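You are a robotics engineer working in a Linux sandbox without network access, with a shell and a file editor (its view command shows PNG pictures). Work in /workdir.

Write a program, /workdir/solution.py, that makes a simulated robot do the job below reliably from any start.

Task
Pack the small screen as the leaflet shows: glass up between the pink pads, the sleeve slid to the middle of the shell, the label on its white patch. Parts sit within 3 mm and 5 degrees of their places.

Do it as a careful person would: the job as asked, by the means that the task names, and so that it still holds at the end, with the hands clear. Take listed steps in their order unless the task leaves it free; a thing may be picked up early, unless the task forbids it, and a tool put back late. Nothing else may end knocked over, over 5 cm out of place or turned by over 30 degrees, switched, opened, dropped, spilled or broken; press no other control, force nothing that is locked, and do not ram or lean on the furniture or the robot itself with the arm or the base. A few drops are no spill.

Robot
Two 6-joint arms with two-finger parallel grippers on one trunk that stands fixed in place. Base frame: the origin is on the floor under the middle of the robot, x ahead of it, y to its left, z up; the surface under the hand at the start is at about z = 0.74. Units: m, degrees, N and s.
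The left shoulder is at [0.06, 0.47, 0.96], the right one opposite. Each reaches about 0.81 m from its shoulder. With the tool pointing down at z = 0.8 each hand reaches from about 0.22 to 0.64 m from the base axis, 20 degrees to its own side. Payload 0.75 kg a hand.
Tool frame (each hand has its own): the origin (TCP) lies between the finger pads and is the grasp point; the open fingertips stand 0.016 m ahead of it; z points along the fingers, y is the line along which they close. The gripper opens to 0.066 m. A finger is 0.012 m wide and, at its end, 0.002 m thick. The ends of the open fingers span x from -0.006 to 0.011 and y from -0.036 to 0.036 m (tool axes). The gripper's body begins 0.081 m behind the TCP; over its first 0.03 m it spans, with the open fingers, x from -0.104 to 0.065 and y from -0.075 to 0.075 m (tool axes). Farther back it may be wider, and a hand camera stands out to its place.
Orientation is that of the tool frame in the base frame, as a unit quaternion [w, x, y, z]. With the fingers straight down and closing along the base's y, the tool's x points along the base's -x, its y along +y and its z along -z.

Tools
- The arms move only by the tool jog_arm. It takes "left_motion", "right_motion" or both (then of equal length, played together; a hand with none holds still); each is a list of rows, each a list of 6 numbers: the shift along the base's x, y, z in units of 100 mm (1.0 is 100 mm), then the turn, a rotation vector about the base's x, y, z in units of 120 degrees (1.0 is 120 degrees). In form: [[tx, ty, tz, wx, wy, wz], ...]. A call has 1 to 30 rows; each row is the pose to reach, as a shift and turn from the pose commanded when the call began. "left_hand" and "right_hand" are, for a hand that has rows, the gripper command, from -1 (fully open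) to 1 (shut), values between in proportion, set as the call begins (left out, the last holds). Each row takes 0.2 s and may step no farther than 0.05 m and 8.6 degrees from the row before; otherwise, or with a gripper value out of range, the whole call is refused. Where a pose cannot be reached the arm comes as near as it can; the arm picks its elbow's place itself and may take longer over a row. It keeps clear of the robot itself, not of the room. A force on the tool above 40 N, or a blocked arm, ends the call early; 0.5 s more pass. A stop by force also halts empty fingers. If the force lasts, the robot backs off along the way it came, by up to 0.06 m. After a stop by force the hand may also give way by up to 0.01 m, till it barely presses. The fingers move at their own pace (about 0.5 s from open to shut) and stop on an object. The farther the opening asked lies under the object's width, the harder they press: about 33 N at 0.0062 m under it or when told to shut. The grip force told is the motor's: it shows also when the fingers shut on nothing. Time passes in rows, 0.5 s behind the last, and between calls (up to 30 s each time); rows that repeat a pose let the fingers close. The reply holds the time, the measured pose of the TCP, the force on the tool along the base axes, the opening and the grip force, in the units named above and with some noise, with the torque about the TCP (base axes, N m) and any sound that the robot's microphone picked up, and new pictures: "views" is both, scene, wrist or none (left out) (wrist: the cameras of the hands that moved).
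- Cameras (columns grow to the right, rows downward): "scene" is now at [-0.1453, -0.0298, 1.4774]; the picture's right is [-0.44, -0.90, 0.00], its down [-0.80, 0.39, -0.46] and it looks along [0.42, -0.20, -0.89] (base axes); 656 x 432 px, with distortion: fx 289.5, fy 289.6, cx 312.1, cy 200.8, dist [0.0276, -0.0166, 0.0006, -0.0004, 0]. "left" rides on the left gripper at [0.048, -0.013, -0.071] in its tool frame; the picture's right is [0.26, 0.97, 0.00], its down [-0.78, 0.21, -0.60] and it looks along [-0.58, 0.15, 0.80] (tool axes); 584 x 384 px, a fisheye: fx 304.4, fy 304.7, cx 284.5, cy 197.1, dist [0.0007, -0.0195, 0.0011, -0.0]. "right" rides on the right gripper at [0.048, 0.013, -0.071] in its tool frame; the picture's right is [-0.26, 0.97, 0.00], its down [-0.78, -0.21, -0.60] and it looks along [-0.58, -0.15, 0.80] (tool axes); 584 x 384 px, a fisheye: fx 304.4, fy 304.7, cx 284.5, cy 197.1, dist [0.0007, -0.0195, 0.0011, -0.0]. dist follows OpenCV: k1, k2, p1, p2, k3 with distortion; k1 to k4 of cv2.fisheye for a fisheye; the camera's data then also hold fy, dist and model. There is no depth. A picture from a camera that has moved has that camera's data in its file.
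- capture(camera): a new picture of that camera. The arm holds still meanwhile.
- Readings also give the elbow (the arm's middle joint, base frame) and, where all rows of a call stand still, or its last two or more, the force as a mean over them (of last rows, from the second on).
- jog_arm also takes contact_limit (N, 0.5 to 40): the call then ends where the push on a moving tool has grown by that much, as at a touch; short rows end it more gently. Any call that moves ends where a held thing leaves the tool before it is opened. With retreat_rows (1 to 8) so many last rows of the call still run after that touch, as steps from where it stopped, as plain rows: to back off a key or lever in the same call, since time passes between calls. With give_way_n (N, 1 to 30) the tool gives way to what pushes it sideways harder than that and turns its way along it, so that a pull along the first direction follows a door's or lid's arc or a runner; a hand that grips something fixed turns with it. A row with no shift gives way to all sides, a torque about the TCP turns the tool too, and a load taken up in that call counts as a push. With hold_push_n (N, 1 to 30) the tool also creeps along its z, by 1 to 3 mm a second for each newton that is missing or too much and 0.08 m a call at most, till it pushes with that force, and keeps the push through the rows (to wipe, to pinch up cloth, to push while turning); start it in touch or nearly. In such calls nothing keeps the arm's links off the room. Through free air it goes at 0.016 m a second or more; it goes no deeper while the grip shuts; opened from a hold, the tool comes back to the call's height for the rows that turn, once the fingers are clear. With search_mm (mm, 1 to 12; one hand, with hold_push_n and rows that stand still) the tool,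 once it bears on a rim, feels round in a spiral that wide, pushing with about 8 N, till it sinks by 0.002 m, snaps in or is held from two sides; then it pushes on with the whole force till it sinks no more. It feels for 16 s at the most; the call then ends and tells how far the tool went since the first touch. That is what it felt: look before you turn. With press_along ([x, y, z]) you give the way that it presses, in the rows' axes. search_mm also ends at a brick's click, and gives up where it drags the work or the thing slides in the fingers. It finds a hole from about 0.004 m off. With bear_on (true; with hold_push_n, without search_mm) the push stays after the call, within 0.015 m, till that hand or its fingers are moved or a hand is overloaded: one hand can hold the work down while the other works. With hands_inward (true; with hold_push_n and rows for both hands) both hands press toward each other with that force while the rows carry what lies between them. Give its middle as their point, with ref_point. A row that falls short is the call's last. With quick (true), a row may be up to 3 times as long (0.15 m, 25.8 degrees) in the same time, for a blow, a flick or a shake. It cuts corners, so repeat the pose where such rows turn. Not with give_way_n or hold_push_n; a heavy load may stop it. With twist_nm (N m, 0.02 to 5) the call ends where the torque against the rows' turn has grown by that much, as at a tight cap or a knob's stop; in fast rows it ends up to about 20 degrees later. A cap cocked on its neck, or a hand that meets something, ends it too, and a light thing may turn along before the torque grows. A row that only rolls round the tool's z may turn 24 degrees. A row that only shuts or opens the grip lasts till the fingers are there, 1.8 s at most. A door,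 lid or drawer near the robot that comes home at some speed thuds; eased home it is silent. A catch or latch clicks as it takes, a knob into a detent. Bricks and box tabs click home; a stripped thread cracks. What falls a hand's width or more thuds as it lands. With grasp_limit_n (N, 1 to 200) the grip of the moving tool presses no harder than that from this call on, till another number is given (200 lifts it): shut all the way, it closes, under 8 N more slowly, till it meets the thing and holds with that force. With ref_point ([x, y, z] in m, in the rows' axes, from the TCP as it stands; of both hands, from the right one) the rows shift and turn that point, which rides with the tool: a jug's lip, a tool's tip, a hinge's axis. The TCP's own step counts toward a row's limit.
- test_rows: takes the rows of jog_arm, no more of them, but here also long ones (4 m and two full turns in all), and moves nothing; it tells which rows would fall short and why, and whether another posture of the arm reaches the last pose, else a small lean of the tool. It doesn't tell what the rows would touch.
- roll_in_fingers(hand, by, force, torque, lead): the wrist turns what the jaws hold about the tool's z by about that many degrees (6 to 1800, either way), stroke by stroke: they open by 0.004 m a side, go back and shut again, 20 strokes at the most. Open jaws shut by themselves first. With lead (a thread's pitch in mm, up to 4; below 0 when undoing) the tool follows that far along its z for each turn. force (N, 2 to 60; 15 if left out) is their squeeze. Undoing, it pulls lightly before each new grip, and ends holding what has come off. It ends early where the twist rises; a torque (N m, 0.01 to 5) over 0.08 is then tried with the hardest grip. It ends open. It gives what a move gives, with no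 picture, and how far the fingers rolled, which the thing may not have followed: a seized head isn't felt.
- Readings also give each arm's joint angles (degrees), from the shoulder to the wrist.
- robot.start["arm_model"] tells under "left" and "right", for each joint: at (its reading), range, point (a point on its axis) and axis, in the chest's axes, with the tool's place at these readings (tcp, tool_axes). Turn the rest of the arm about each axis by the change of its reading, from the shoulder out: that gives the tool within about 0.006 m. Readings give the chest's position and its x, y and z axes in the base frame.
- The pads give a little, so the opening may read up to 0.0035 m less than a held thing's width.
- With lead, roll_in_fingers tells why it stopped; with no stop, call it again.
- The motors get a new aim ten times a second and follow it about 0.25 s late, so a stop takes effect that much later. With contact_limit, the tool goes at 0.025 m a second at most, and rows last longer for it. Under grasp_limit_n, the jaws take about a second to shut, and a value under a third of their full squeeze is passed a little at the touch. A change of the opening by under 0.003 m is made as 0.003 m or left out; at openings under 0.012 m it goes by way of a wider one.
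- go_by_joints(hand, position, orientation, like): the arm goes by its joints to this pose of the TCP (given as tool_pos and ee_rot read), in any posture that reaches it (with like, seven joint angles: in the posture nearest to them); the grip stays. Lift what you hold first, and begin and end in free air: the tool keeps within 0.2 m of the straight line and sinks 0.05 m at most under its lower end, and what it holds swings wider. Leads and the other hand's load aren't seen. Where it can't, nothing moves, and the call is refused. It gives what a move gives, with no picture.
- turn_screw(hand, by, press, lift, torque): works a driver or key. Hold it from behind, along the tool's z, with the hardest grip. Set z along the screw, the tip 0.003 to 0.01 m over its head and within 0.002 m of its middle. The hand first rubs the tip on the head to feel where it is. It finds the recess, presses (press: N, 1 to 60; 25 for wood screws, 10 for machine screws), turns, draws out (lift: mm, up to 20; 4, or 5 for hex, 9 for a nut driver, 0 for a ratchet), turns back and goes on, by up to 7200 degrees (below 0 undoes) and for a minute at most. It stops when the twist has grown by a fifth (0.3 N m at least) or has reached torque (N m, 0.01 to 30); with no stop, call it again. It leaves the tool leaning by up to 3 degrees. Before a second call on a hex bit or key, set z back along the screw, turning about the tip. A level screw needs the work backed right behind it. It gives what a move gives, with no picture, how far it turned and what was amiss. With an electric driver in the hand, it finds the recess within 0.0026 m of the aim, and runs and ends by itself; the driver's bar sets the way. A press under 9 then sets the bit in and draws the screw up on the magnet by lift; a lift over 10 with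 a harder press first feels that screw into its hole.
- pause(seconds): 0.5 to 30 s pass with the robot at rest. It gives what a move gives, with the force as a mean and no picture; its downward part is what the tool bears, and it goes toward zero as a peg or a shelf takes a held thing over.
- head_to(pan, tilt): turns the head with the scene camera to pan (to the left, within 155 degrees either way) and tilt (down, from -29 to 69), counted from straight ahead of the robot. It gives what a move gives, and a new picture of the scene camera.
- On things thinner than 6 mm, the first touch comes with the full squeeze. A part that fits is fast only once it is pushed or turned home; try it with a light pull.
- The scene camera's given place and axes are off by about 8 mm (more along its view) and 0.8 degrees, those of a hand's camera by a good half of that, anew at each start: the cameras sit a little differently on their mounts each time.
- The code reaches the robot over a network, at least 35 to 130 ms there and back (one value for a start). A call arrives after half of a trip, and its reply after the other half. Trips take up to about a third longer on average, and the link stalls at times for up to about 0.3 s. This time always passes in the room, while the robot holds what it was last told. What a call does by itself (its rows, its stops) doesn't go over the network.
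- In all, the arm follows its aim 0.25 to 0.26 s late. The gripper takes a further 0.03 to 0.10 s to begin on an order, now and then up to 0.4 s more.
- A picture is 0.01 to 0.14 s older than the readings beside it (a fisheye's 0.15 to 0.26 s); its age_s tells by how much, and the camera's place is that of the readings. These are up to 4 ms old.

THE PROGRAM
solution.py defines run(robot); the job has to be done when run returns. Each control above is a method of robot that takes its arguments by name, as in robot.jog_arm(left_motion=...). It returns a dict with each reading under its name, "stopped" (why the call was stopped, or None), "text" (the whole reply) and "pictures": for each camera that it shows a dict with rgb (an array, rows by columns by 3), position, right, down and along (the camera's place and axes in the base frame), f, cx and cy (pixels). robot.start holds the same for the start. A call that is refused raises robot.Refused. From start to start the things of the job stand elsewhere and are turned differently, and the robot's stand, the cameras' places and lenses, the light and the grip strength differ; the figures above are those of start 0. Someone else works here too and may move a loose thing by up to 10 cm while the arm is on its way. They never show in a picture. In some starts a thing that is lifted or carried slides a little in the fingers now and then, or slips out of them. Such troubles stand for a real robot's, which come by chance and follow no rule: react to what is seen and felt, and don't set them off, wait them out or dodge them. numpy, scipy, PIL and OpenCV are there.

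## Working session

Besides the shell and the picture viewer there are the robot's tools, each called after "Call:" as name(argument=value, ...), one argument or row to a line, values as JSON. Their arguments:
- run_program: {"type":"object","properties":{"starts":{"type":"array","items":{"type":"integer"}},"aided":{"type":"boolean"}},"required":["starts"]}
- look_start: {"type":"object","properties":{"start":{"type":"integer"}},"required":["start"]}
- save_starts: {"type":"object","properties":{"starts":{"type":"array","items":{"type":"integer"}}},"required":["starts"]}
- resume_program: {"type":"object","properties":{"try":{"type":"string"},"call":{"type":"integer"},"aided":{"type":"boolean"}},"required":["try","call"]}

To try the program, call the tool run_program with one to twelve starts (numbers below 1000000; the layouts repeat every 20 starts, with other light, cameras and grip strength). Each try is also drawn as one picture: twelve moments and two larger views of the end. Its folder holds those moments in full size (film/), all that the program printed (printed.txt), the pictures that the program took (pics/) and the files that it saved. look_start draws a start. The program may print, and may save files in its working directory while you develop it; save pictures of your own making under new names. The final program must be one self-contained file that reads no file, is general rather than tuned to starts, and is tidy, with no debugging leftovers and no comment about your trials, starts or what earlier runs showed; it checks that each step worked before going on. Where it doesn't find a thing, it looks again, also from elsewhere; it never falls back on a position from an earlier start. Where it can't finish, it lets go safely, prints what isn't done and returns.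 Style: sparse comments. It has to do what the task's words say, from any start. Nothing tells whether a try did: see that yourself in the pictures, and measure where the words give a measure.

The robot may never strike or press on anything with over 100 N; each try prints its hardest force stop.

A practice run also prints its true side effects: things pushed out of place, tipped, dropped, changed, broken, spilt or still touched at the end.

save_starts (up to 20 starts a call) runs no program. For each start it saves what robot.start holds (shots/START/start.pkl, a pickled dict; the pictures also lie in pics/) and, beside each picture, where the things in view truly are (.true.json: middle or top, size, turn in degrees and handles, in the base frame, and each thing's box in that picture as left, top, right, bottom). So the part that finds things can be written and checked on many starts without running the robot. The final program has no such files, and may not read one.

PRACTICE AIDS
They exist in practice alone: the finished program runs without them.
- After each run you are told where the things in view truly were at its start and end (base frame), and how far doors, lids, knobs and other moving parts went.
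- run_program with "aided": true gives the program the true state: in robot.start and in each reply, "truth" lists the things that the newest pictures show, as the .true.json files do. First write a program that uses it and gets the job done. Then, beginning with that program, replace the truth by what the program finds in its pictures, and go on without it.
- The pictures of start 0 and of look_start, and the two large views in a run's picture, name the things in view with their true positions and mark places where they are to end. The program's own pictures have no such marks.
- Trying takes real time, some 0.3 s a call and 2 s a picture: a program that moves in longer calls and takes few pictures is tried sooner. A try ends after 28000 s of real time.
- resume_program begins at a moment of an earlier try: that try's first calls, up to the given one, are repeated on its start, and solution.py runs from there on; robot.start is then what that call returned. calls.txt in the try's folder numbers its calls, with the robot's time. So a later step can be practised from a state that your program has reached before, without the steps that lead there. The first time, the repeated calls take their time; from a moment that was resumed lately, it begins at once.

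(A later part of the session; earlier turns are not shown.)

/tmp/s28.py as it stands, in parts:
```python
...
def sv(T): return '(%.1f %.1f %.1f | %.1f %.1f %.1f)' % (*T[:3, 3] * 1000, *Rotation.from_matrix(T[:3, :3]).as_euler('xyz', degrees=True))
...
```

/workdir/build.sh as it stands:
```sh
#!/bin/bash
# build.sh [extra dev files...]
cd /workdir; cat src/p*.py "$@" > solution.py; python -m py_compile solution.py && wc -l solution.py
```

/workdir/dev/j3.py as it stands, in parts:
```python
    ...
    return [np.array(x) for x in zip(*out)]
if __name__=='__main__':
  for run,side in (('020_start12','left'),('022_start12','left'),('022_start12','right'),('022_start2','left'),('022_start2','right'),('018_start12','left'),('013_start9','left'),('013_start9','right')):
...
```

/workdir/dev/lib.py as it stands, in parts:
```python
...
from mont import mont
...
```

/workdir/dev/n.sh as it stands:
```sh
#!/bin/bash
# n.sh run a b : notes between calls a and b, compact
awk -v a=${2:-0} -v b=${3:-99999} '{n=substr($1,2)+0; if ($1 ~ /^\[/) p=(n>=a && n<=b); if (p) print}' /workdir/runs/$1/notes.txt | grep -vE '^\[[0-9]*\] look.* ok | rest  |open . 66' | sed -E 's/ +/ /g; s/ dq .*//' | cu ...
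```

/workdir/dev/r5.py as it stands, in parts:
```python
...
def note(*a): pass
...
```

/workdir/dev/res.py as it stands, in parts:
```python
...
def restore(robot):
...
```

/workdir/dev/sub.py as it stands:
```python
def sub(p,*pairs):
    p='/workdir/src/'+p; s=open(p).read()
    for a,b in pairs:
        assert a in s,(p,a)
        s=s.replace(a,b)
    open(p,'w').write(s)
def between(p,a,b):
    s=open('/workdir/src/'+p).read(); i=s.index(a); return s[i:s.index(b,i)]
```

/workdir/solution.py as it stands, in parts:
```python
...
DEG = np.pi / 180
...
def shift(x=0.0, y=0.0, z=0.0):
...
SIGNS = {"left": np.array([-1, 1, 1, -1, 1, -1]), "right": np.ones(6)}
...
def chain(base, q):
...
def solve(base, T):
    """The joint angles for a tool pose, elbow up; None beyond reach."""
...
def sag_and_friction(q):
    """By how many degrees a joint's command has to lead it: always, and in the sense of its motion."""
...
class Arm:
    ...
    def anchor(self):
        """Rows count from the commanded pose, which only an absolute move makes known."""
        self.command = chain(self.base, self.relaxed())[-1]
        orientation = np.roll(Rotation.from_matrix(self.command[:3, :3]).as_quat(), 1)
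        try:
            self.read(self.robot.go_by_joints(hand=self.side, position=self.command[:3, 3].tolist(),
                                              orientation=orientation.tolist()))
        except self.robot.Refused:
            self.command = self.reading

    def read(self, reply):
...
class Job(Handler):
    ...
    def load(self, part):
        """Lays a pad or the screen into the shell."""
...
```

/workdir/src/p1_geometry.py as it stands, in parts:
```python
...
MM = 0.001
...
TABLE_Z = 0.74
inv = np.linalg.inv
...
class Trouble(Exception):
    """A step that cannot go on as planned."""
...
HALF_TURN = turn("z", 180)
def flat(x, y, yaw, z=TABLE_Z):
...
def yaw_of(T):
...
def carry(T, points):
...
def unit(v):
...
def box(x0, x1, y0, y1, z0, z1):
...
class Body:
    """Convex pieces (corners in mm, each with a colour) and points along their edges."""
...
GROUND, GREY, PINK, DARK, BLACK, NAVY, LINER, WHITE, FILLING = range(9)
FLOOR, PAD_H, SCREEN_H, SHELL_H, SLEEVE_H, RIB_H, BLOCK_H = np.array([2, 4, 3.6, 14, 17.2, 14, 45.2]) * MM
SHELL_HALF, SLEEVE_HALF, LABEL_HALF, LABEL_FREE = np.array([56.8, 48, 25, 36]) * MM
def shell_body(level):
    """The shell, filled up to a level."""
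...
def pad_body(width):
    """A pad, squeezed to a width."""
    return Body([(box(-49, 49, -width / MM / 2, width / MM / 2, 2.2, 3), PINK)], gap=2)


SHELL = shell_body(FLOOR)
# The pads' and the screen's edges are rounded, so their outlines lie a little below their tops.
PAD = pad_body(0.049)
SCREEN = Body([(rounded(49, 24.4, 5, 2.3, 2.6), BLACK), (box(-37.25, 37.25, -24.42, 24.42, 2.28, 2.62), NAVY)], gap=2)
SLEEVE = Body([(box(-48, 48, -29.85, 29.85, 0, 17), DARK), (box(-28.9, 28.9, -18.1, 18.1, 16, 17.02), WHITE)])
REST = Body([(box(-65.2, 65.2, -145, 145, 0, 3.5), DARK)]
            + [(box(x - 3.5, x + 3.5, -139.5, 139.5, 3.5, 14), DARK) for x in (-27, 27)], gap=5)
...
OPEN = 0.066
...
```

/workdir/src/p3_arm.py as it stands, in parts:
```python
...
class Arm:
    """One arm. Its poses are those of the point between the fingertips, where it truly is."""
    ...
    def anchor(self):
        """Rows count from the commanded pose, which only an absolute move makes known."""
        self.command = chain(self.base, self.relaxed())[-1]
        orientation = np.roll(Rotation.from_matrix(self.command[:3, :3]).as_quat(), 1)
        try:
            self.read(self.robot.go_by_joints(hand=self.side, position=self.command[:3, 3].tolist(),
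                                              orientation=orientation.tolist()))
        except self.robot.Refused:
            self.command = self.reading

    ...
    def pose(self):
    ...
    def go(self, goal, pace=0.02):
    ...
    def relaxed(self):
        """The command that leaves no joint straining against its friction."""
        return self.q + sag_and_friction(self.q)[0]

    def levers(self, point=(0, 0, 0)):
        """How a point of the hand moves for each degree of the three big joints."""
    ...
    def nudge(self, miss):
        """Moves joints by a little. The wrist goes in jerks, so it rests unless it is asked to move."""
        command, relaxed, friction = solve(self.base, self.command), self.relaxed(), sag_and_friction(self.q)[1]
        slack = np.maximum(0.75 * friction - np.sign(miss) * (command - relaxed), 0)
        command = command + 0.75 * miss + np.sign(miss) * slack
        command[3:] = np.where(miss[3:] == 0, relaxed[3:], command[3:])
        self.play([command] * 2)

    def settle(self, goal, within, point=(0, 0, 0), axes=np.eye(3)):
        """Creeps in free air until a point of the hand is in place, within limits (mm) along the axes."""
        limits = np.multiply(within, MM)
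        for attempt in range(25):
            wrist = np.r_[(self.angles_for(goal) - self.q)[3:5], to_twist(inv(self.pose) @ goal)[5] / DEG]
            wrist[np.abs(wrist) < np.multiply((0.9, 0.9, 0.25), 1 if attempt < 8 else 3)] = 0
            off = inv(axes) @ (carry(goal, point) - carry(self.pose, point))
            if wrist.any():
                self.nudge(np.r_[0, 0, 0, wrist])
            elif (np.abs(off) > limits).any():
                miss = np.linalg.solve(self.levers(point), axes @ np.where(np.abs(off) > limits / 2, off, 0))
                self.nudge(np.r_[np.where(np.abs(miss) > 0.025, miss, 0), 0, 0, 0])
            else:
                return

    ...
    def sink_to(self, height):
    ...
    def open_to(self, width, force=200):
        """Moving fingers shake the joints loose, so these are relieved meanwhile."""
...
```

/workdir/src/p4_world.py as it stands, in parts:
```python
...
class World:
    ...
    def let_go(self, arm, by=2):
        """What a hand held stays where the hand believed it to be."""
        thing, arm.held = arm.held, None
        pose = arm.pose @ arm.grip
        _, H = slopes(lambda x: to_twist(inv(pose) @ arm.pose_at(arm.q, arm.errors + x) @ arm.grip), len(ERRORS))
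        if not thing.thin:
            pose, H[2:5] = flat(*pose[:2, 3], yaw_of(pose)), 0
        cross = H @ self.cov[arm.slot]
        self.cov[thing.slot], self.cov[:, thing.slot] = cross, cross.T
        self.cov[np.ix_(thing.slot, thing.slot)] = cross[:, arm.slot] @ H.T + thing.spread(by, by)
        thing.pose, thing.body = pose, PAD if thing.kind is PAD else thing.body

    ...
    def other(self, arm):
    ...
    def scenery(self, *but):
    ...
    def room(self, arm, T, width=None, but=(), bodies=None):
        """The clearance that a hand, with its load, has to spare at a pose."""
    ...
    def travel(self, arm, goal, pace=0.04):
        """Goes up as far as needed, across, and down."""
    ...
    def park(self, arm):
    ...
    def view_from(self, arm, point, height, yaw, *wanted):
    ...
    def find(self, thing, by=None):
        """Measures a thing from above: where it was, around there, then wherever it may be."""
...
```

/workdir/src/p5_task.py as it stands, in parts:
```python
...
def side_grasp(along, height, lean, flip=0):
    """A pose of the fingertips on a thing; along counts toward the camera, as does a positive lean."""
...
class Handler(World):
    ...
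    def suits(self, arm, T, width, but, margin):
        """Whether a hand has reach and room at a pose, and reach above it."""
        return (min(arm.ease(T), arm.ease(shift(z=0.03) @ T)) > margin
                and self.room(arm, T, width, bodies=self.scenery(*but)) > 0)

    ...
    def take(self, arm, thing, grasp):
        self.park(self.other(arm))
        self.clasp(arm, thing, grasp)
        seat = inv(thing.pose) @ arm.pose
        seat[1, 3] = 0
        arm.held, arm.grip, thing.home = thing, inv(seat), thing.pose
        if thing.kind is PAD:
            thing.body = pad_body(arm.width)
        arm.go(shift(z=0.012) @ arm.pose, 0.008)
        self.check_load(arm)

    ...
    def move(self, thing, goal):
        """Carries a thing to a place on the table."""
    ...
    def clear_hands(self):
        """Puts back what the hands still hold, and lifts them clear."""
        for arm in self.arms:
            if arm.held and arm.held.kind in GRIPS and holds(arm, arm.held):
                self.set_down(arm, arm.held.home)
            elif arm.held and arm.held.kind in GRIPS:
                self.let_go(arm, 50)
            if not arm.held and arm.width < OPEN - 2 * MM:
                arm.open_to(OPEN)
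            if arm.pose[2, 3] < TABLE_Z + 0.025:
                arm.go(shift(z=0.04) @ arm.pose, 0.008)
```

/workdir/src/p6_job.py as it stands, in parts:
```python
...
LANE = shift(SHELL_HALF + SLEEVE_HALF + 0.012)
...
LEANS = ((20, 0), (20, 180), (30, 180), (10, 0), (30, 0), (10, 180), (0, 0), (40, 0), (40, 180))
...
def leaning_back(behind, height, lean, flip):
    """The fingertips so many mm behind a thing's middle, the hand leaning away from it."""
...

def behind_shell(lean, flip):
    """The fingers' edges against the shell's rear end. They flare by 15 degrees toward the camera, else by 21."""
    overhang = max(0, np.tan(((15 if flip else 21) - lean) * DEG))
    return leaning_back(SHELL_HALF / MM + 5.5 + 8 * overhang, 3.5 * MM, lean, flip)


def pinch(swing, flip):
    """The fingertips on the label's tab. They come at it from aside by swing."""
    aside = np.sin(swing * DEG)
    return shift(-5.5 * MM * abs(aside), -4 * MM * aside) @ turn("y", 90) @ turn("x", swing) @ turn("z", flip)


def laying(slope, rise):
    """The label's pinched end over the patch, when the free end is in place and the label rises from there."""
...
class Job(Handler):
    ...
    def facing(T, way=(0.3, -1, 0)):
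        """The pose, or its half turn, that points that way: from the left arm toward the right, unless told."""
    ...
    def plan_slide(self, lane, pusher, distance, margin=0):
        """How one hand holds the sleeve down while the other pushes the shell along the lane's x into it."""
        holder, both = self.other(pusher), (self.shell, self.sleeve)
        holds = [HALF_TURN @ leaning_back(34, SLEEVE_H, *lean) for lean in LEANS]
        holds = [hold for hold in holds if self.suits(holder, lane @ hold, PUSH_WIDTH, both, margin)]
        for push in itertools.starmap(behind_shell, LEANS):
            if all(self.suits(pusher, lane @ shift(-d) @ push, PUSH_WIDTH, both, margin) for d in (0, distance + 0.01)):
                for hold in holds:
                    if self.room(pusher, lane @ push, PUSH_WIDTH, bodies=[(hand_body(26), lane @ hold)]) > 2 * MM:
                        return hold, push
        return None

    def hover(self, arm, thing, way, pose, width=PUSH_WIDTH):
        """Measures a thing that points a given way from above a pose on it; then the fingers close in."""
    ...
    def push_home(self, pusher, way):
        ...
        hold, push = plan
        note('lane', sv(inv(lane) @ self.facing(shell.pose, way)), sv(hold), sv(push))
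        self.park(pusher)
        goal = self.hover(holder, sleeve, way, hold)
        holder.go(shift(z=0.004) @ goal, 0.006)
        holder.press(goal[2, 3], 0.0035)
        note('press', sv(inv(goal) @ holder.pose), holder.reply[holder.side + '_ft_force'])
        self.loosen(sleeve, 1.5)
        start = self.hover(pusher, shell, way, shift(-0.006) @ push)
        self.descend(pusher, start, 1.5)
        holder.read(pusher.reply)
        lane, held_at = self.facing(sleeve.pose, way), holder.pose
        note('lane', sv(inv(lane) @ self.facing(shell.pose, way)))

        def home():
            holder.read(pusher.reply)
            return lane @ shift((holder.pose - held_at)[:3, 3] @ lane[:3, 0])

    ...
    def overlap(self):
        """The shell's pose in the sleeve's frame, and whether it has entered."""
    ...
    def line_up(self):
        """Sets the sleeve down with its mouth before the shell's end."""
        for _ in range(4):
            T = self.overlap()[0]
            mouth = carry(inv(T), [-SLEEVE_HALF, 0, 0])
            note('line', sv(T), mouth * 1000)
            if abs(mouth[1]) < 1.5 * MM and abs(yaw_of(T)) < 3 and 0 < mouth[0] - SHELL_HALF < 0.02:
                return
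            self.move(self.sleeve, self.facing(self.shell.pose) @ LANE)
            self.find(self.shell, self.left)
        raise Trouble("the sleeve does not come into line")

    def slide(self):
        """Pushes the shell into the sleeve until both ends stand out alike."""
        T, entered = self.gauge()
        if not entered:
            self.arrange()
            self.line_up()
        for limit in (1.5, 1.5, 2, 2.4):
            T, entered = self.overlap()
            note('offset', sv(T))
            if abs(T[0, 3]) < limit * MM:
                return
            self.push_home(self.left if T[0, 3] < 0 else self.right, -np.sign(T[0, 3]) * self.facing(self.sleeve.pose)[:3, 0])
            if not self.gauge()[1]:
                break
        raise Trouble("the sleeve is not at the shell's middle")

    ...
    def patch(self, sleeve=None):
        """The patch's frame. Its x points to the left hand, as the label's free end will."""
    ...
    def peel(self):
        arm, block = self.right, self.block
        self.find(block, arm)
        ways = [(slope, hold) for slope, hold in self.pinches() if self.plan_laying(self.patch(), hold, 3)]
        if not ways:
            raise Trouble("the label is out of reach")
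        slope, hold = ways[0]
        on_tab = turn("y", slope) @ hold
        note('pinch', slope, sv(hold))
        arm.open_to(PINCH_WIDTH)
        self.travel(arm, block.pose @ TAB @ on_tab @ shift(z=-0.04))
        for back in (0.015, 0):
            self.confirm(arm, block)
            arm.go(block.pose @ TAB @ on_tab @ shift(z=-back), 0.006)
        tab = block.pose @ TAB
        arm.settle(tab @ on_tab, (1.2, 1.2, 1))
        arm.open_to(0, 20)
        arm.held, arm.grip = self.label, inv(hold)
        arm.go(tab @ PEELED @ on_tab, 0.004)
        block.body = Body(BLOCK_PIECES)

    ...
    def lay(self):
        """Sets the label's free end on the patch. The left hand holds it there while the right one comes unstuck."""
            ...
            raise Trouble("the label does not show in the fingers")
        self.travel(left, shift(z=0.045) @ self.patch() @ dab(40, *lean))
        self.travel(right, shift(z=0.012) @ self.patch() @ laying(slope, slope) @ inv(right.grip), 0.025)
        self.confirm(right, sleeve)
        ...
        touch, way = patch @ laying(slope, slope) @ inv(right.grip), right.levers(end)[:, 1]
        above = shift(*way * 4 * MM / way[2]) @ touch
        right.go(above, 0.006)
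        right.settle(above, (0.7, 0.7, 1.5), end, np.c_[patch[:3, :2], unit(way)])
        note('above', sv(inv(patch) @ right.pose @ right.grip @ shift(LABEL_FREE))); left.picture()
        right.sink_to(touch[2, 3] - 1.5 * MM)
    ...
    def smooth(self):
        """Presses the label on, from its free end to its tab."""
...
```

```bash
cd /workdir/dev; ./n.sh 031_start10 97 130 | cut -c1-150; python show.py 031_start10 104 115 126 130 s=1.1 c=2 crop=40,40,584,384
```

```text
[102] r sleeve q 0.88 n 171 d 148 chi 0.7 inn (-0.2 -0.1 -0.3 | 0.2 0.0 0.0) (352.5 -129.2 740.0 | 0.0 -0.0 -63.9)
[104] r sleeve q 0.92 n 172 d 124 chi 0.6 inn (0.1 -0.2 0.0 | 0.2 0.0 -0.0) (352.4 -129.2 740.0 | 0.0 -0.0 -63.9)
[105] settle r 0 off (0.5 1.9 -0.7 | -0.2 0.2 0.2)
[109] sink r 4 off -0.4 moved (0.1 0.3 4.1 | -0.1 0.0 -0.1)
[111] open r 0.0 -> 57.4 f 4.0 moved [-0.32 0.34 0.22]
[113] load sleeve q 0.73 n 161 inn (1.0 -1.0 0.2 | -0.1 -0.0 -0.8) grip (-12.6 0.8 3.6 | 179.7 -0.4 -179.4)
[115] load sleeve q 0.73 n 161 inn (0.0 -0.0 -0.0 | -0.1 -0.0 -0.0) grip (-12.6 0.8 3.6 | 179.7 -0.4 -179.4)
[119] settle r 3 off (-0.2 0.3 0.1 | -0.1 0.6 0.2)
[122] sink r 3 off -0.5 moved (0.2 -0.7 5.4 | 0.1 0.0 -0.1)
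[125] r sleeve q 0.97 n 182 d 128 chi 0.8 inn (-0.8 1.0 -0.0 | 0.3 0.0 -0.1) (353.7 -129.8 740.0 | 0.0 0.0 -64.4)
[130] l shell q 0.91 n 127 d 214 chi 2.4 inn (-0.2 -0.1 0.4 | -0.9 -0.5 -0.1) (301.2 -27.1 740.0 | -0.0 -0.0 -64.1)
[130] line (-115.1 -3.1 -0.0 | -0.0 -0.0 0.2) [67.12 2.81 -0. ]
[104, 115, 125, 130]
```

View /workdir/v/a.png

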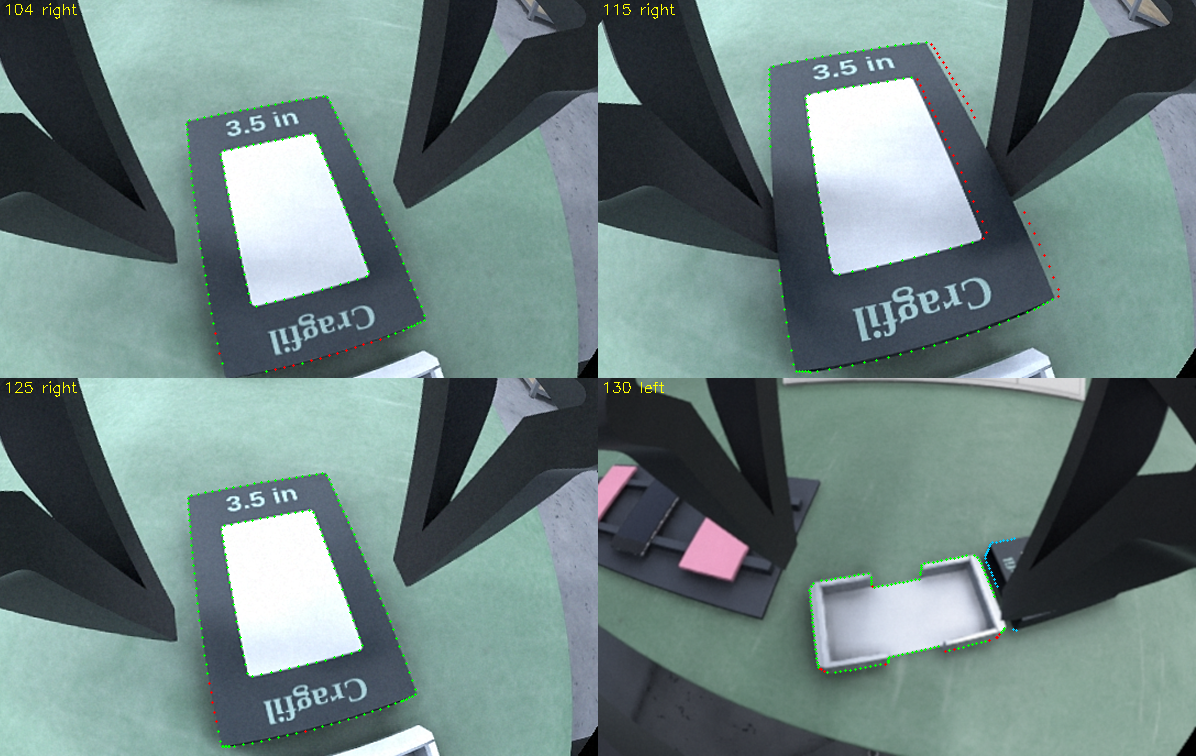

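```bash
cd /workdir/dev; cat jl.py | head -20; python jl.py 031_start10 right 104 124 | cut -c1-170; python jl.py 031_start10 right 576 588 | cut -c1-170
```

```text
# jl.py run side a b : joint commands and readings per call
from lib import *
d=glob.glob('/workdir/runs/'+sys.argv[1])[0]; side=sys.argv[2]; a,b=map(int,sys.argv[3:5])
L=[l for l in pickle.load(open(d+'/log.pkl','rb')) if l[0] not in('dev','fit')]; import re; _m=re.search(r'^CALL0=(\d+)',open(d+'/solution.py').read(),re.M); L=[('x',{},{})]*(int(_m[1]) if _m else 0)+L
st=L[0][2]; base=shift(*np.add(st["chest position"], st["arm_model"][side]["point"][1]))
def rd(r):
    q=np.delete(r[side+"_joint angles"],2)*SIGNS[side]; T=chain(base,q)[-1]; T[:3,3]=r[side+'_tool_pos']; return T
cmd=rd(st); pq=None
for n,(name,k,r) in enumerate(L[:b+1]):
    rows=k.get(side+'_motion')
    if rows:
        x=np.array(rows[-1]); T=cmd.copy(); T[:3,3]+=x[:3]/10; T[:3,:3]=cv2.Rodrigues(x[3:]*120*DEG)[0]@cmd[:3,:3]; cmd=T
    if side+'_tool_pos' not in r: continue
    if r.get('stopped') and rows: cmd=rd(r)
    q=solve(base,rd(r))
    if n>=a:
        c=solve(base,cmd); sag,fr=sag_and_friction(q)
        print(n,name[:4],len(rows or []),'t %.1f'%r['t'],'dq',(q-pq).round(2),'lead/fr',((c-q-sag)/fr).round(1),(np.array(r[side+'_tool_pos'])*1000).round(1),'w %.1f'%(r[side+'_width']*1000),np.round(r[side+'_ft_force'],1))
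    pq=q
105 jog_ 8 t 187.3 dq [ 0.02  3.13 -0.6  -0.1  -2.24  0.12] lead/fr [-1.   2.9 -1.  15.9 -3.2 -7.9] [ 353.3 -118.8  763.5] w 66.1 [-3.4 -3.5  0.9]
106 jog_ 3 t 188.5 dq [-0.01  0.25 -0.08  0.   -0.08 -0.11] lead/fr [-2.1  3.  -0.7 17.4 -1.8 -8.1] [ 353.3 -118.9  761.8] w 66.1 [-0.6 -2.2  1.2]
107 jog_ 2 t 189.5 dq [-0.02  0.06 -0.06  0.    0.09 -0.02] lead/fr [-2.1  3.2 -0.8 17.4 -2.5 -8.5] [ 353.3 -119.1  761.5] w 66.1 [-1.5 -1.7  1.1]
108 jog_ 2 t 190.5 dq [-0.   -0.04  0.16 -0.   -0.32  0.  ] lead/fr [-2.1  3.5 -1.4 17.4 -0.5 -8.6] [ 353.4 -119.   761.2] w 66.1 [-0.6 -1.2  0.9]
109 jog_ 2 t 191.5 dq [ 0.03  0.24 -0.03  0.   -0.31  0.02] lead/fr [-2.2  3.3 -0.9 17.5 -0.5 -8.7] [ 353.5 -118.5  759.4] w 66.1 [-0.1  0.4  1.3]
110 jog_ 1 t 192.9 dq [ 0.   -0.01  0.04  0.2  -0.03  0.  ] lead/fr [-2.1  2.1 -1.  15.9 -2.  -8.8] [ 353.  -118.3  759.3] w 57.4 [-0.7 -1.7  0.3]
111 paus 0 t 195.5 dq [-0.01 -0.01 -0.06  0.    0.07 -0.01] lead/fr [-2.1  2.1 -0.9 15.9 -2.3 -8.7] [ 353.2 -118.2  759.6] w 57.4 [-0.6 -1.3  0.1]
112 jog_ 5 t 197.1 dq [-0.   -1.29 -0.15 -0.2   1.64 -0.01] lead/fr [-2.1  0.8 -0.2 17.3 -2.  -8.3] [ 353.5 -118.8  770.4] w 57.4 [ 1.2  1.9 -2.2]
114 jog_ 3 t 198.5 dq [ 0.02 -0.73  1.39  0.6  -0.97 -0.98] lead/fr [-3.2  1.   0.4 14.9 -2.6 -7.6] [ 349.7 -120.7  770.6] w 57.4 [ 2.8  3.4 -1.8]
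116 jog_ 4 t 200.1 dq [-0.07  0.88 -0.59 -0.   -0.69  0.13] lead/fr [-2.8  3.2 -1.5 13.1 -2.2 -6.5] [ 352.4 -118.3  766. ] w 57.4 [-2.1 -2.9  0.1]
117 jog_ 2 t 201.1 dq [-0.02 -0.01  0.12 -0.   -0.42  0.08] lead/fr [-3.1  3.3 -0.1 17.6  0.  -9.1] [ 352.9 -117.9  765.6] w 57.4 [0.5 0.6 1.2]
118 jog_ 2 t 202.1 dq [-0.14  0.05  0.19  0.1   0.06  0.05] lead/fr [-2.8  1.   0.3 17.  -2.5 -9.2] [ 352.5 -119.8  764.4] w 57.4 [ 2.4  3.  -2.7]
119 jog_ 2 t 203.1 dq [-0.08 -0.11  0.16  0.2  -0.06 -0.38] lead/fr [-2.5  1.2 -0.1 16.  -1.9 -9.3] [ 352.2 -120.3  764.6] w 57.4 [ 2.3  1.8 -1.8]
120 jog_ 4 t 204.5 dq [ 0.03  0.17  0.01  0.1  -0.18 -0.17] lead/fr [-2.3  3.3 -1.  16.9 -1.1 -8.1] [ 351.8 -120.   763.2] w 57.4 [-1.1 -0.4  1.7]
121 jog_ 3 t 205.7 dq [ 0.03  0.24 -0.05 -0.   -0.19  0.03] lead/fr [-2.3  3.4 -0.9 17.8 -1.  -9.1] [ 351.7 -119.7  761.5] w 57.4 [ 0.  -1.   1.2]
122 jog_ 2 t 206.8 dq [-0.03  0.26  0.07  0.   -0.23 -0.03] lead/fr [-2.   3.2 -1.2 17.9 -0.8 -8.8] [ 351.5 -120.3  759.2] w 57.4 [-2.1 -2.   2.2]
123 jog_ 3 t 208.0 dq [-0.01  0.07 -0.12  0.2  -0.16 -0.12] lead/fr [-2.1  2.  -0.6 16.2 -1.2 -8.5] [ 351.9 -119.2  759.1] w 66.1 [-0.8 -0.6 -0.7]
124 jog_ 8 t 210.2 dq [ 0.03 -3.48 -0.44 -0.1   4.03  0.03] lead/fr [-2.2  0.8 -0.7 16.6 -2.1 -6.9] [ 352.2 -119.   788.3] w 66.1 [ 0.6  0.4 -1.8]
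577 jog_ 6 t 991.8 dq [-2.75  2.38 -1.16 -3.57 -0.21  1.53] lead/fr [ -3.1   3.    0.8 -23.4  -3.5  10.6] [ 387.2 -344.5  792.2] w 34.0 [-2.1 -1.   2. ]
578 jog_ 2 t 992.8 dq [ 0.04  0.17 -0.23  0.    0.02 -0.35] lead/fr [ -3.2   2.6   1.3 -28.5  -5.7  11.1] [ 387.9 -343.5  791.8] w 34.0 [-2.7 -1.3  2.1]
579 jog_ 2 t 993.8 dq [-0.03 -0.05  0.21 -0.58 -0.09  0.68] lead/fr [ -3.2   1.3   2.6 -23.6  -5.1  10.2] [ 387.7 -343.2  791.7] w 34.0 [ 0.5  0.9 -1.2]
580 jog_ 2 t 994.8 dq [ 0.04  0.03 -0.    1.1  -0.11  0.2 ] lead/fr [ -3.3   1.2   2.7 -25.8  -5.1  12.6] [ 385.9 -345.3  790.6] w 34.0 [ 1.6  0.5 -2. ]
581 jog_ 2 t 995.9 dq [-0.03 -0.03  0.03 -0.13 -0.11 -0.5 ] lead/fr [ -3.2   1.3   2.6 -27.8  -5.1  11.2] [ 385.9 -345.1  790.5] w 34.0 [ 0.7  1.4 -2.8]
582 jog_ 2 t 996.9 dq [-0.06 -0.13  0.09 -0.33 -0.3  -0.26] lead/fr [ -3.    1.6   2.3 -25.9  -4.2  10.7] [ 385.9 -344.4  790.4] w 34.0 [ 1.4  1.4 -3.6]
583 jog_ 2 t 997.9 dq [-0.2  -0.48  0.39 -0.59 -0.2   0.15] lead/fr [ -3.3   1.4   2.1 -24.2  -4.6  12.9] [ 385.9 -344.9  792. ] w 34.0 [ 0.5  2.1 -1.9]
584 jog_ 2 t 998.9 dq [-0.1  -0.07  0.05  1.    0.68  0.34] lead/fr [ -2.8   1.5   2.1 -25.   -4.7  11.9] [ 385.6 -348.9  793.5] w 34.0 [ 0.4  0.7 -3.2]
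585 jog_ 2 t 1000.0 dq [-0.   -0.04 -0.04 -0.22 -0.27 -0.88] lead/fr [ -2.9   1.6   2.1 -26.9  -4.3  12.1] [ 385.8 -347.7  793.2] w 34.0 [-0.3  0.9 -3.7]
586 jog_ 2 t 1001.0 dq [ 0.12  0.03 -0.27 -0.23 -0.11  0.18] lead/fr [ -1.7   1.3   1.  -27.   -5.1  12.7] [ 387.  -345.   793.5] w 34.0 [-0.1 -1.3 -1.2]
587 jog_ 1 t 1002.3 dq [-0.02 -0.2  -0.06 -0.06  0.13  0.25] lead/fr [ -2.6   3.4   1.2 -28.6  -6.2  12.3] [ 388.  -344.5  795.1] w 0.0 [-3.3 -1.1  4.8]
588 paus 0 t 1004.9 dq [-0.02  0.05 -0.09  0.1  -0.03 -0.18] lead/fr [ -2.5   3.3   1.5 -29.5  -6.1  13.1] [ 388.2 -344.4  794.9] w 0.0 [-1.  -0.3  3.3]
```

```bash
cd /workdir/dev; cat > sg.py <<'E'
from lib import *
def samples(d,side):
    L=[l for l in pickle.load(open(d+'/log.pkl','rb')) if l[0] not in('dev','fit')]
    st=L[0][2]
    if 'arm_model' not in st or 'CALL0=' in open(d+'/solution.py').read(): return []
    base=shift(*np.add(st["chest position"], st["arm_model"][side]["point"][1]))
    def rd(r):
        q=np.delete(r[side+"_joint angles"],2)*SIGNS[side]; T=chain(base,q)[-1]; T[:3,3]=r[side+'_tool_pos']; return T
    cmd=None; pq=None; out=[]
    for n,(name,k,r) in enumerate(L):
        rows=k.get(side+'_motion')
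        if name=='go_by_joints' and k['hand']==side:
            cmd=shift(*k['position']); cmd[:3,:3]=Rotation.from_quat(np.roll(k['orientation'],-1)).as_matrix()
        if rows and cmd is not None:
            x=np.array(rows[-1]); T=cmd.copy(); T[:3,3]+=x[:3]/10; T[:3,:3]=cv2.Rodrigues(x[3:]*120*DEG)[0]@cmd[:3,:3]; cmd=T
        if side+'_tool_pos' not in r: continue
        if r.get('stopped') and rows: cmd=None
        q=solve(base,rd(r))
        if rows and cmd is not None and len(rows)>3 and rows[-1]==rows[-2]: out.append((q,solve(base,cmd)-q,q-pq))
        pq=q
    return out
def feats(q):
    F=chain(np.eye(4),q); out=[]
    for j,a in enumerate('zyyzyz'):
        ax=F[j][:3,'xyz'.index(a)]; g=lambda v: ax@np.cross(v,[0,0,-1])
        out.append([g(F[2][:3,3]-F[1][:3,3])*(j<2),g(F[4][:3,3]-F[2][:3,3])*(j<3),g(F[6][:3,2]),g(F[6][:3,0])])
    return np.array(out)
if __name__=='__main__':
  for side in ('left','right'):
    for d in sorted(glob.glob('/workdir/runs/0[23][1-9]_*'))[-9:]:
        S=samples(d,side)
        if len(S)<25: continue
        q,lead,dq=map(np.array,zip(*S)); sf=np.array([sag_and_friction(x) for x in q]); res=lead-sf[:,0]; o=[]
        for j in range(6):
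            m=np.abs(dq[:,j])>0.5; A=np.c_[np.ones(m.sum()),np.sign(dq[m,j])]; c=np.linalg.lstsq(A,res[m,j],rcond=None)[0]
            o.append('%+.2f %.2f ~%.2f'%(*c,np.std(res[m,j]-A@c)))
        print(side[0],d[-11:],len(S),' | '.join(o))
    S=sum((samples(d,side) for d in sorted(glob.glob('/workdir/runs/0[23][1-9]_*'))[-9:]),[])
    q,lead,dq=map(np.array,zip(*S)); F=np.array([feats(x) for x in q])
    for j in range(1,6):
        m=np.abs(dq[:,j])>0.5; A=np.c_[np.ones(m.sum()),np.sign(dq[m,j]),F[m,j]]; c=np.linalg.lstsq(A,lead[m,j],rcond=1e-4)[0]
        print('  j',j+1,m.sum(),c,'sd %.2f'%np.std(lead[m,j]-A@c),'range',F[m,j].min(0),F[m,j].max(0))
E
python sg.py
```

```text
l /026_start2 37 +0.06 0.21 ~0.08 | +0.13 0.53 ~0.36 | +0.14 0.30 ~0.20 | +0.00 0.00 ~nan | -0.05 -0.02 ~0.21 | -0.04 0.33 ~0.16
l /026_start7 31 +0.34 0.33 ~0.17 | +0.20 0.60 ~0.33 | -0.02 0.27 ~0.37 | -0.10 0.01 ~0.16 | -0.01 -0.01 ~0.29 | +0.18 0.37 ~0.30
l /027_start2 78 -0.03 0.27 ~0.10 | +0.04 0.66 ~0.25 | -0.14 0.20 ~0.27 | +0.03 -0.10 ~0.04 | +0.03 0.05 ~0.20 | -0.06 0.32 ~0.23
l /027_start4 84 -0.02 0.28 ~0.10 | +0.07 0.65 ~0.24 | -0.03 0.32 ~0.29 | +0.06 0.01 ~0.29 | -0.01 0.04 ~0.21 | -0.05 0.30 ~0.28
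l /031_start3 46 -0.03 0.35 ~0.11 | +0.27 0.43 ~0.40 | -0.15 0.07 ~0.40 | +0.00 -0.09 ~0.10 | -0.12 0.02 ~0.25 | -0.03 0.27 ~0.26
  j 2 246 [ 0.27  0.7  -5.69 -0.67  0.02  0.01] sd 0.25 range [-0.02  0.17 -0.05 -1.  ] [0.28 0.3  0.37 0.96]
  j 3 194 [ 0.03  0.25  0.   -2.24  0.03  0.15] sd 0.31 range [ 0.    0.17 -0.05 -1.  ] [0.   0.3  0.37 0.99]
  j 4 42 [-0.08 -0.02  0.    0.    0.87  0.15] sd 0.24 range [-0.   -0.   -0.04 -0.41] [-0.   -0.    0.08  0.87]
  j 5 230 [ 0.01  0.02 -0.    0.   -0.64  0.04] sd 0.22 range [ 0.    0.   -0.05 -1.  ] [0.   0.   0.37 0.98]
  j 6 156 [-0.02  0.3   0.    0.   -0.    0.04] sd 0.28 range [ 0.    0.   -0.   -0.05] [0.   0.   0.   0.17]
r /027_start4 29 -0.01 0.19 ~0.10 | +0.01 0.64 ~0.32 | -0.03 0.38 ~0.34 | -0.31 0.05 ~0.39 | +0.13 0.02 ~0.35 | +0.14 0.14 ~0.39
r 031_start10 128 +0.07 0.25 ~0.13 | +0.02 0.65 ~0.22 | -0.12 0.16 ~0.31 | -0.02 -0.07 ~0.22 | +0.07 0.00 ~0.23 | +0.14 0.18 ~0.27
r /031_start3 77 -0.06 0.30 ~0.12 | +0.07 0.68 ~0.22 | -0.08 0.21 ~0.37 | +0.16 0.20 ~0.23 | +0.03 0.05 ~0.26 | +0.01 0.26 ~0.24
  j 2 231 [-0.22  0.74 -4.51  0.1   0.13  0.08] sd 0.19 range [-0.02  0.07 -0.04 -1.  ] [0.29 0.29 0.6  0.93]
  j 3 150 [ 0.08  0.26 -0.   -2.71 -0.36  0.01] sd 0.33 range [ 0.    0.07 -0.04 -1.  ] [0.   0.29 0.6  0.96]
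  j 4 46 [ 0.07  0.05  0.    0.   -0.22  0.15] sd 0.32 range [-0.   -0.   -0.49 -0.79] [-0.   -0.    0.3   0.81]
  j 5 213 [ 0.08  0.03 -0.    0.   -0.28  0.11] sd 0.26 range [-0.   -0.   -0.77 -1.  ] [-0.   -0.    0.33  0.78]
  j 6 135 [ 0.1   0.23  0.    0.   -0.    0.7 ] sd 0.27 range [-0.   -0.   -0.   -0.82] [-0.   -0.    0.    0.07]
numpy/_core/_methods.py:222: RuntimeWarning: Degrees of freedom <= 0 for slice
  ret = _var(a, axis=axis, dtype=dtype, out=out, ddof=ddof,
numpy/_core/_methods.py:180: RuntimeWarning: invalid value encountered in divide
  arrmean = um.true_divide(arrmean, div, out=arrmean,
numpy/_core/_methods.py:214: RuntimeWarning: invalid value encountered in scalar divide
  ret = ret.dtype.type(ret / rcount)
```

```bash
cd /workdir; f=$(grep -l "j5-c" runs/*/notes.txt | head -1); echo $f; grep -A1 -E "^\[" $f | grep -v "^--" | paste - - | sed -E 's/ +/ /g' | cut -c1-140 | head -22
```

```text
runs/020_start12/notes.txt
[17] arrive pause t 20.9 	 j5-c [-0.04 -0.19 -0.14 -0.11 -0.1 -0.09 -0.07 -0.06 -0.06 -0.03 -0.19 -0.19 -0.19 -0.01] 
[27] rows rows t 28.8 	 j5-c [-0.01 -0.03 -0.01 -0.02 -0.02 -0.18 -0.18 -0.19 -0.2 -0.21] 
[42] down pause t 45.5 	 j5-c [-0.16 -0.02 -0.07 -0.3 -0.36 -0.41 -0.13 -0.19 -0.22 -0.27 -0.33 -0.35 -0.4 -0.26] 
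[49] j5 +0.15 pause t 53.1 	 j5-c [-0.29 -0.34 -0.36 -0.39 -0.46 -0.47] 
[56] j5 +0.30 pause t 60.7 	 j5-c [-0.63 -0.66 -0.7 -0.73 -0.93 -0.8 ] 
[63] j5 +0.45 pause t 68.2 	 j5-c [-0.22 -0.22 -0.2 -0.22 -0.2 -0.2 ] 
[70] j5 +0.60 pause t 75.9 	 j5-c [-0.44 -0.48 -0.36 -0.39 -0.39 -0.41] 
[77] j5 +0.30 pause t 83.5 	 j5-c [-0.11 -0.09 -0.06 0.1 0.12 0.12] 
[84] j5 +0.00 pause t 91.0 	 j5-c [0.2 0.22 0.22 0.22 0.24 0.24] 
[91] j5 -0.30 pause t 98.6 	 j5-c [-0.34 -0.38 -0.38 -0.25 -0.26 -0.26] 
[106] arrive pause t 118.0 	 j5-c [-0.09 -0.23 -0.23 -0.09 -0.06 -0.04 -0.18 -0.16 -0.15 -0.14 0.03 0.03 -0.11 -0.09] 
[116] rows rows t 125.9 	 j5-c [-0.08 -0.07 -0.06 -0.05 -0.06 -0.07 -0.2 -0.2 -0.19 -0.19] 
[131] down pause t 142.6 	 j5-c [-0.34 -0.11 -0.14 -0.17 -0.21 -0.23 -0.26 -0.31 -0.2 -0.08 -0.09 -0.11 -0.15 -0.19] 
[138] j5 +0.15 pause t 150.1 	 j5-c [-0.14 -0.15 -0.17 -0.03 -0.05 -0.07] 
[145] j5 +0.30 pause t 157.7 	 j5-c [-0.24 -0.26 -0.31 -0.31 -0.33 -0.35] 
[152] j5 +0.45 pause t 165.2 	 j5-c [-0.04 -0.03 -0.17 -0.16 -0.16 -0.16] 
[159] j5 +0.60 pause t 172.8 	 j5-c [-0.18 -0.18 -0.21 -0.21 -0.21 -0.09] 
[166] j5 +0.30 pause t 180.3 	 j5-c [-0.01 -0.01 -0.03 -0.04 -0.04 -0.05] 
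[173] j5 +0.00 pause t 187.9 	 j5-c [-0.1 -0.1 -0.12 -0.12 -0.13 -0.13] 
[180] j5 -0.30 pause t 195.4 	 j5-c [0.2 0.2 0.2 0.22 0.23 0.23] 
[195] arrive pause t 213.5 	 j5-c [0.17 0.18 0.19 0.07 0.02 0.18 0.19 0.2 0.07 0.07 0.06 0.09 0.1 0.11] 
[205] rows rows t 221.5 	 j5-c [0.11 0.12 0.12 0.13 0.13 0.13 0.14 0.14 0.19 0.18] 
```

```bash
cd /workdir/dev; cat > x6.py <<'E'


def run(robot):
    w=Job(robot); mode=[0]
    plain=Arm.relaxed
    def relaxed(s):
        r=plain(s)
        if hasattr(s,'command'): r[3:]+=np.clip(solve(s.base,s.command)-r,-mode[0],mode[0])[3:]
        return r
    Arm.relaxed=relaxed
    lane=flat(0.35,-0.09,-62,0.85)
    for a,G,lim in ((w.left,flat(0.29,0.02,-62,0.85)@side_grasp(0,0,5),(0.8,0.25,1)),(w.right,lane@side_grasp(0,0,0),(0.8,0.8,1.5)),(w.right,lane@HALF_TURN@laying(40,40)@pinch(20,90),(0.8,0.8,1.5))):
        w.park(w.other(a)); w.travel(a,shift(z=0.012)@G); R={}
        for i in range(6):
            for m in (0,0.25,1):
                mode[0]=m
                a.go(shift(0.003*np.sin(i),0.003*np.cos(i),0.012)@G,0.01)
                way=a.levers()[:,1]; above=shift(*way*3*MM/way[2])@G; a.go(above,0.006); n=REC.n
                a.settle(above,lim,axes=np.c_[lane[:3,:2],unit(way)]); n=REC.n-n
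                a.sink_to(G[2,3]); R.setdefault(m,[]).append([n,*(inv(lane)[:3,:3]@(a.pose-G)[:3,3]*1000)])
        for m,r in R.items(): print(a.side,m,'calls',np.array(r)[:,0].astype(int),'mean',np.mean(r,0)[1:],'sd',np.std(r,0)[1:])
E
cd ..; ./build.sh dev/x6.py dev/hook.py
```

```text
1662 solution.py
```

Call:
run_program(
  starts=[10,3],
)

```text
start 10: the program ran to its end; ended at 649 s after 551 calls; force stops 0; side effects: none; picture: runs/032_start10/film.png
truly, at the start (base frame, m): moulded screen shell middle [0.477, -0.067, 0.747], turned -166.0 degrees; foam pad middle [0.339, 0.114, 0.756], turned 3.0 degrees; small phone screen middle [0.334, 0.209, 0.756], turned 3.0 degrees; foam pad middle [0.329, 0.304, 0.756], turned 3.0 degrees; card sleeve middle [0.346, -0.222, 0.749], turned 70.0 degrees; sleeve label middle [0.412, -0.363, 0.785], turned -25.0 degrees; ribbed pad rest middle [0.334, 0.209, 0.747], turned -87.0 degrees; label block middle [0.436, -0.375, 0.762], turned -115.0 degrees; sleeve leaflet middle [0.715, 0.008, 0.873], turned -77.0 degrees
truly, at the end (base frame, m): moulded screen shell middle [0.477, -0.067, 0.747], turned -166.0 degrees; foam pad middle [0.339, 0.114, 0.756], turned 3.0 degrees; small phone screen middle [0.334, 0.209, 0.756], turned 3.0 degrees; foam pad middle [0.329, 0.304, 0.756], turned 3.0 degrees; card sleeve middle [0.346, -0.222, 0.749], turned 70.0 degrees; sleeve label middle [0.412, -0.363, 0.785], turned -25.0 degrees; label block middle [0.436, -0.375, 0.762], turned -115.0 degrees; ribbed pad rest middle [0.334, 0.209, 0.747], turned -87.0 degrees; sleeve leaflet middle [0.715, 0.008, 0.873], turned -77.0 degrees
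left 0 calls [ 7  7  3 14 16  2] mean [ 0.51 -0.01  0.11] sd [0.96 0.46 0.4 ]
left 0.25 calls [ 2  4  2  3 12  1] mean [ 0.52 -0.56 -0.43] sd [0.65 0.3  0.56]
left 1 calls [ 8  3  8 13  2  3] mean [-0.24 -0.09 -0.2 ] sd [1.49 0.43 0.88]
right 0 calls [4 6 1 0 7 5] mean [-0.37  0.76  0.35] sd [0.82 1.19 0.22]
right 0.25 calls [1 1 3 0 0 0] mean [ 0.23  0.25 -0.52] sd [0.59 1.32 1.07]
right 1 calls [1 1 1 1 0 3] mean [0.09 0.21 0.25] sd [0.49 0.82 0.33]
right 0 calls [11  9  8 11  4 19] mean [-0.04 -1.05  0.15] sd [0.39 1.08 0.55]
right 0.25 calls [ 1  9  7 10 11  6] mean [ 0.43 -0.44 -0.39] sd [0.74 0.64 0.48]
right 1 calls [ 1  9  4  5  5 12] mean [ 0.23  0.26 -0.32] sd [0.36 0.7  0.63]

start 3: the program ran to its end; ended at 534 s after 446 calls; force stops 0; side effects: none; picture: runs/032_start3/film.png
truly, at the start (base frame, m): moulded screen shell middle [0.489, 0.019, 0.747], turned -139.0 degrees; foam pad middle [0.376, 0.192, 0.756], turned -3.0 degrees; small phone screen middle [0.38, 0.287, 0.756], turned -3.0 degrees; foam pad middle [0.385, 0.382, 0.756], turned -3.0 degrees; card sleeve middle [0.377, -0.137, 0.749], turned 142.0 degrees; sleeve label middle [0.567, -0.33, 0.785], turned 8.0 degrees; ribbed pad rest middle [0.38, 0.287, 0.747], turned -93.0 degrees; label block middle [0.594, -0.326, 0.762], turned -82.0 degrees
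truly, at the end (base frame, m): moulded screen shell middle [0.489, 0.019, 0.747], turned -139.0 degrees; foam pad middle [0.376, 0.192, 0.756], turned -3.0 degrees; small phone screen middle [0.38, 0.287, 0.756], turned -3.0 degrees; foam pad middle [0.385, 0.382, 0.756], turned -3.0 degrees; card sleeve middle [0.377, -0.137, 0.749], turned 142.0 degrees; ribbed pad rest middle [0.38, 0.287, 0.747], turned -93.0 degrees; label block middle [0.594, -0.326, 0.762], turned -82.0 degrees; sleeve leaflet middle [0.742, 0.087, 0.873], turned -70.0 degrees
left 0 calls [10  6  4  2  2  1] mean [-0.85  0.24 -0.3 ] sd [1.18 0.13 0.8 ]
left 0.25 calls [ 4  5  2  5  1 10] mean [0.56 0.21 0.25] sd [0.48 0.16 0.71]
left 1 calls [8 3 8 2 3 6] mean [-0.32  0.02 -0.04] sd [0.6  0.52 0.45]
right 0 calls [1 3 1 3 0 2] mean [-0.6   0.72  0.32] sd [0.57 1.02 0.19]
right 0.25 calls [1 3 0 3 1 3] mean [-0.3   0.42 -0.39] sd [0.8  1.   0.69]
right 1 calls [2 1 1 1 1 1] mean [ 0.21 -0.69 -0.64] sd [0.67 1.32 0.76]
right 0 calls [ 7  7  0 10 10  8] mean [ 0.24 -0.64  0.03] sd [0.14 0.53 0.41]
right 0.25 calls [10  8  0  2  7  2] mean [ 0.11  0.04 -0.15] sd [0.31 0.35 0.39]
right 1 calls [4 3 1 2 5 5] mean [-0.18  0.61  0.  ] sd [0.68 0.76 0.31]
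```

```bash
cd /workdir/dev; cat > /tmp/e4.py <<'E'
exec(open('/workdir/dev/sub.py').read())
sub('p1_geometry.py',
('''SHELL = shell_body(FLOOR)
''','''def sleeve_body(width):
    scale = [1, width / MM / 59.7, 1]
    return Body([(box(-48, 48, -29.85, 29.85, 0, 17) * scale, DARK),
                 (box(-28.9, 28.9, -18.1, 18.1, 16, 17.02) * scale, WHITE)])


SHELL, SLEEVE = shell_body(FLOOR), sleeve_body(0.0597)
'''),
('''SLEEVE = Body([(box(-48, 48, -29.85, 29.85, 0, 17), DARK), (box(-28.9, 28.9, -18.1, 18.1, 16, 17.02), WHITE)])
''','''SQUEEZED = {PAD: pad_body, SLEEVE: sleeve_body}
'''),
('''    """A pad, squeezed to a width."""
''',''))
sub('p4_world.py',("PAD if thing.kind is PAD else thing.body","thing.kind if thing.kind in SQUEEZED else thing.body"))
sub('p3_arm.py',
("self.command = chain(self.base, self.relaxed())[-1]","self.command = chain(self.base, self.q + sag_and_friction(self.q)[0])[-1]"),
('''        """The command that leaves no joint straining against its friction."""
        return self.q + sag_and_friction(self.q)[0]''',
'''        """The command that leaves no joint straining against its friction. The wrist has a little play."""
        free, play = self.q + sag_and_friction(self.q)[0], np.repeat((0, 0.25), 3)
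        return np.clip(solve(self.base, self.command), free - play, free + play)'''),
("""        slack = np.maximum(0.75 * friction - np.sign(miss) * (command - relaxed), 0)""",
"""        slack = np.maximum(0.75 * friction - np.sign(miss) * (command - self.q - sag), 0)"""),
("command, relaxed, friction = solve(self.base, self.command), self.relaxed(), sag_and_friction(self.q)[1]",
 "command, (sag, friction) = solve(self.base, self.command), sag_and_friction(self.q)"),
("np.where(miss[3:] == 0, relaxed[3:], command[3:])","np.where(miss == 0, self.relaxed(), command)[3:]"),
("def settle(self, goal, within, point=(0, 0, 0), axes=np.eye(3)):","def settle(self, goal, within, point=(0, 0, 0), axes=np.eye(3), angles=(0.9, 0.9, 0.25)):"),
("np.multiply((0.9, 0.9, 0.25), 1 if attempt < 8 else 3)","np.multiply(angles, 1 if attempt < 8 else 3)"),
)
sub('p5_task.py',
("self.room(arm, T, width, bodies=self.scenery(*but)) > 0)","self.room(arm, T, width, but, self.scenery(*but)) > 0)"),
("""        if thing.kind is PAD:
            thing.body = pad_body(arm.width)""","""        if thing.kind in SQUEEZED:
            thing.body = SQUEEZED[thing.kind](arm.width)"""),
(between('p5_task.py',"            if not arm.held and arm.width < OPEN","\0") if 0 else """            if not arm.held and arm.width < OPEN - 2 * MM:
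                arm.open_to(OPEN)
            if arm.pose[2, 3] < TABLE_Z + 0.025:
                arm.go(shift(z=0.04) @ arm.pose, 0.008)
""","""            if not arm.held and arm.width > 0.04:
                arm.open_to(OPEN)
            if arm.pose[2, 3] < TABLE_Z + 0.03:
                arm.go(shift(z=0.03) @ arm.pose, 0.008)
        for arm in self.arms:
            if not arm.held:
                arm.open_to(OPEN)
"""))
sub('p6_job.py',
(between('p6_job.py','def behind_shell(','def pinch('),''),
("itertools.starmap(behind_shell, LEANS)","(leaning_back(SHELL_HALF / MM + 5.5, 3.5 * MM, *lean) for lean in LEANS)"),
("""        start = self.hover(pusher, shell, way, shift(-0.006) @ push)
""","""        T, entered = self.overlap()
        if entered:
            start = self.hover(pusher, sleeve, way, shift(-abs(T[0, 3]) - 0.006) @ push)
        else:
            start = self.hover(pusher, shell, way, shift(-0.006) @ push)
"""),
(between('p6_job.py','        for _ in range(4):\n            T = self.overlap()[0]','        raise Trouble("the sleeve does not come'),
'''        lead = 0
        for attempt in range(4):
            T = self.overlap()[0]
            gap, aside = carry(inv(T), [-SLEEVE_HALF, 0, 0])[:2] - (SHELL_HALF, 0)
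            note('line', sv(T), gap * 1000, aside * 1000)
            if abs(aside) < 1.8 * MM and abs(yaw_of(T)) < 3 and 0 < gap < 0.02:
                return
            lead -= np.clip(0.7 * aside, -2 * MM, 2 * MM) * (attempt > 0)
            self.move(self.sleeve, self.facing(self.shell.pose) @ LANE @ shift(y=lead))
            self.find(self.shell, self.left)
'''),
("arm.settle(tab @ on_tab, (1.2, 1.2, 1))","arm.settle(tab @ on_tab, (1.2, 1.2, 1.2), angles=(2, 2, 2))"),
("np.c_[patch[:3, :2], unit(way)])\n        note('above'","np.c_[patch[:3, :2], unit(way)], (1.5, 1.5, 1.5))\n        note('above'"),
("above = shift(*way * 4 * MM / way[2]) @ touch","above = shift(*way * 3.5 * MM / way[2]) @ touch"),
)
E
python /tmp/e4.py; grep -n "def open_to" -A8 ../src/p3_arm.py; python - <<'E'
import pickle
for r in ('031_start10','031_start3'): print(sorted(pickle.load(open(f'/workdir/runs/{r}/snaps.pkl','rb')))[-9:])
E
cat > y2.py <<'E'
def run(robot):
    w=restore(robot)
    w.peel(); w.lay(); w.smooth()
    w.right.open_to(OPEN); w.view_from(w.right,w.sleeve.pose[:3,3]+[0,0,0.017],0.04,yaw_of(w.patch()),w.sleeve)
E
python res.py 031_start10 567 y2.py
```

```text
207:    def open_to(self, width, force=200):
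208-        """Moving fingers shake the joints loose, so these are relieved meanwhile."""
209-        self.play([self.relaxed()] * (3 if force > 20 else 1), grasp_limit_n=force,
210-                  **{self.side + "_hand": 1 - 2 * width / OPEN})
211-        if force <= 20:
212-            self.read(self.robot.pause(seconds=2))
[520, 525, 530, 536, 565, 567, 569, 574, 576]
[320, 323, 326, 333, 350, 352, 354, 360, 362]
1668 solution.py
```

```bash
cd /workdir/dev; python - <<'E'
exec(open('/workdir/dev/sub.py').read())
sub('p3_arm.py',('''relieved meanwhile."""
''','''relieved meanwhile."""
        if min(width, self.width) > OPEN - MM:
            return
'''))
E
python res.py 031_start10 567 y2.py
```

```text
1670 solution.py
```

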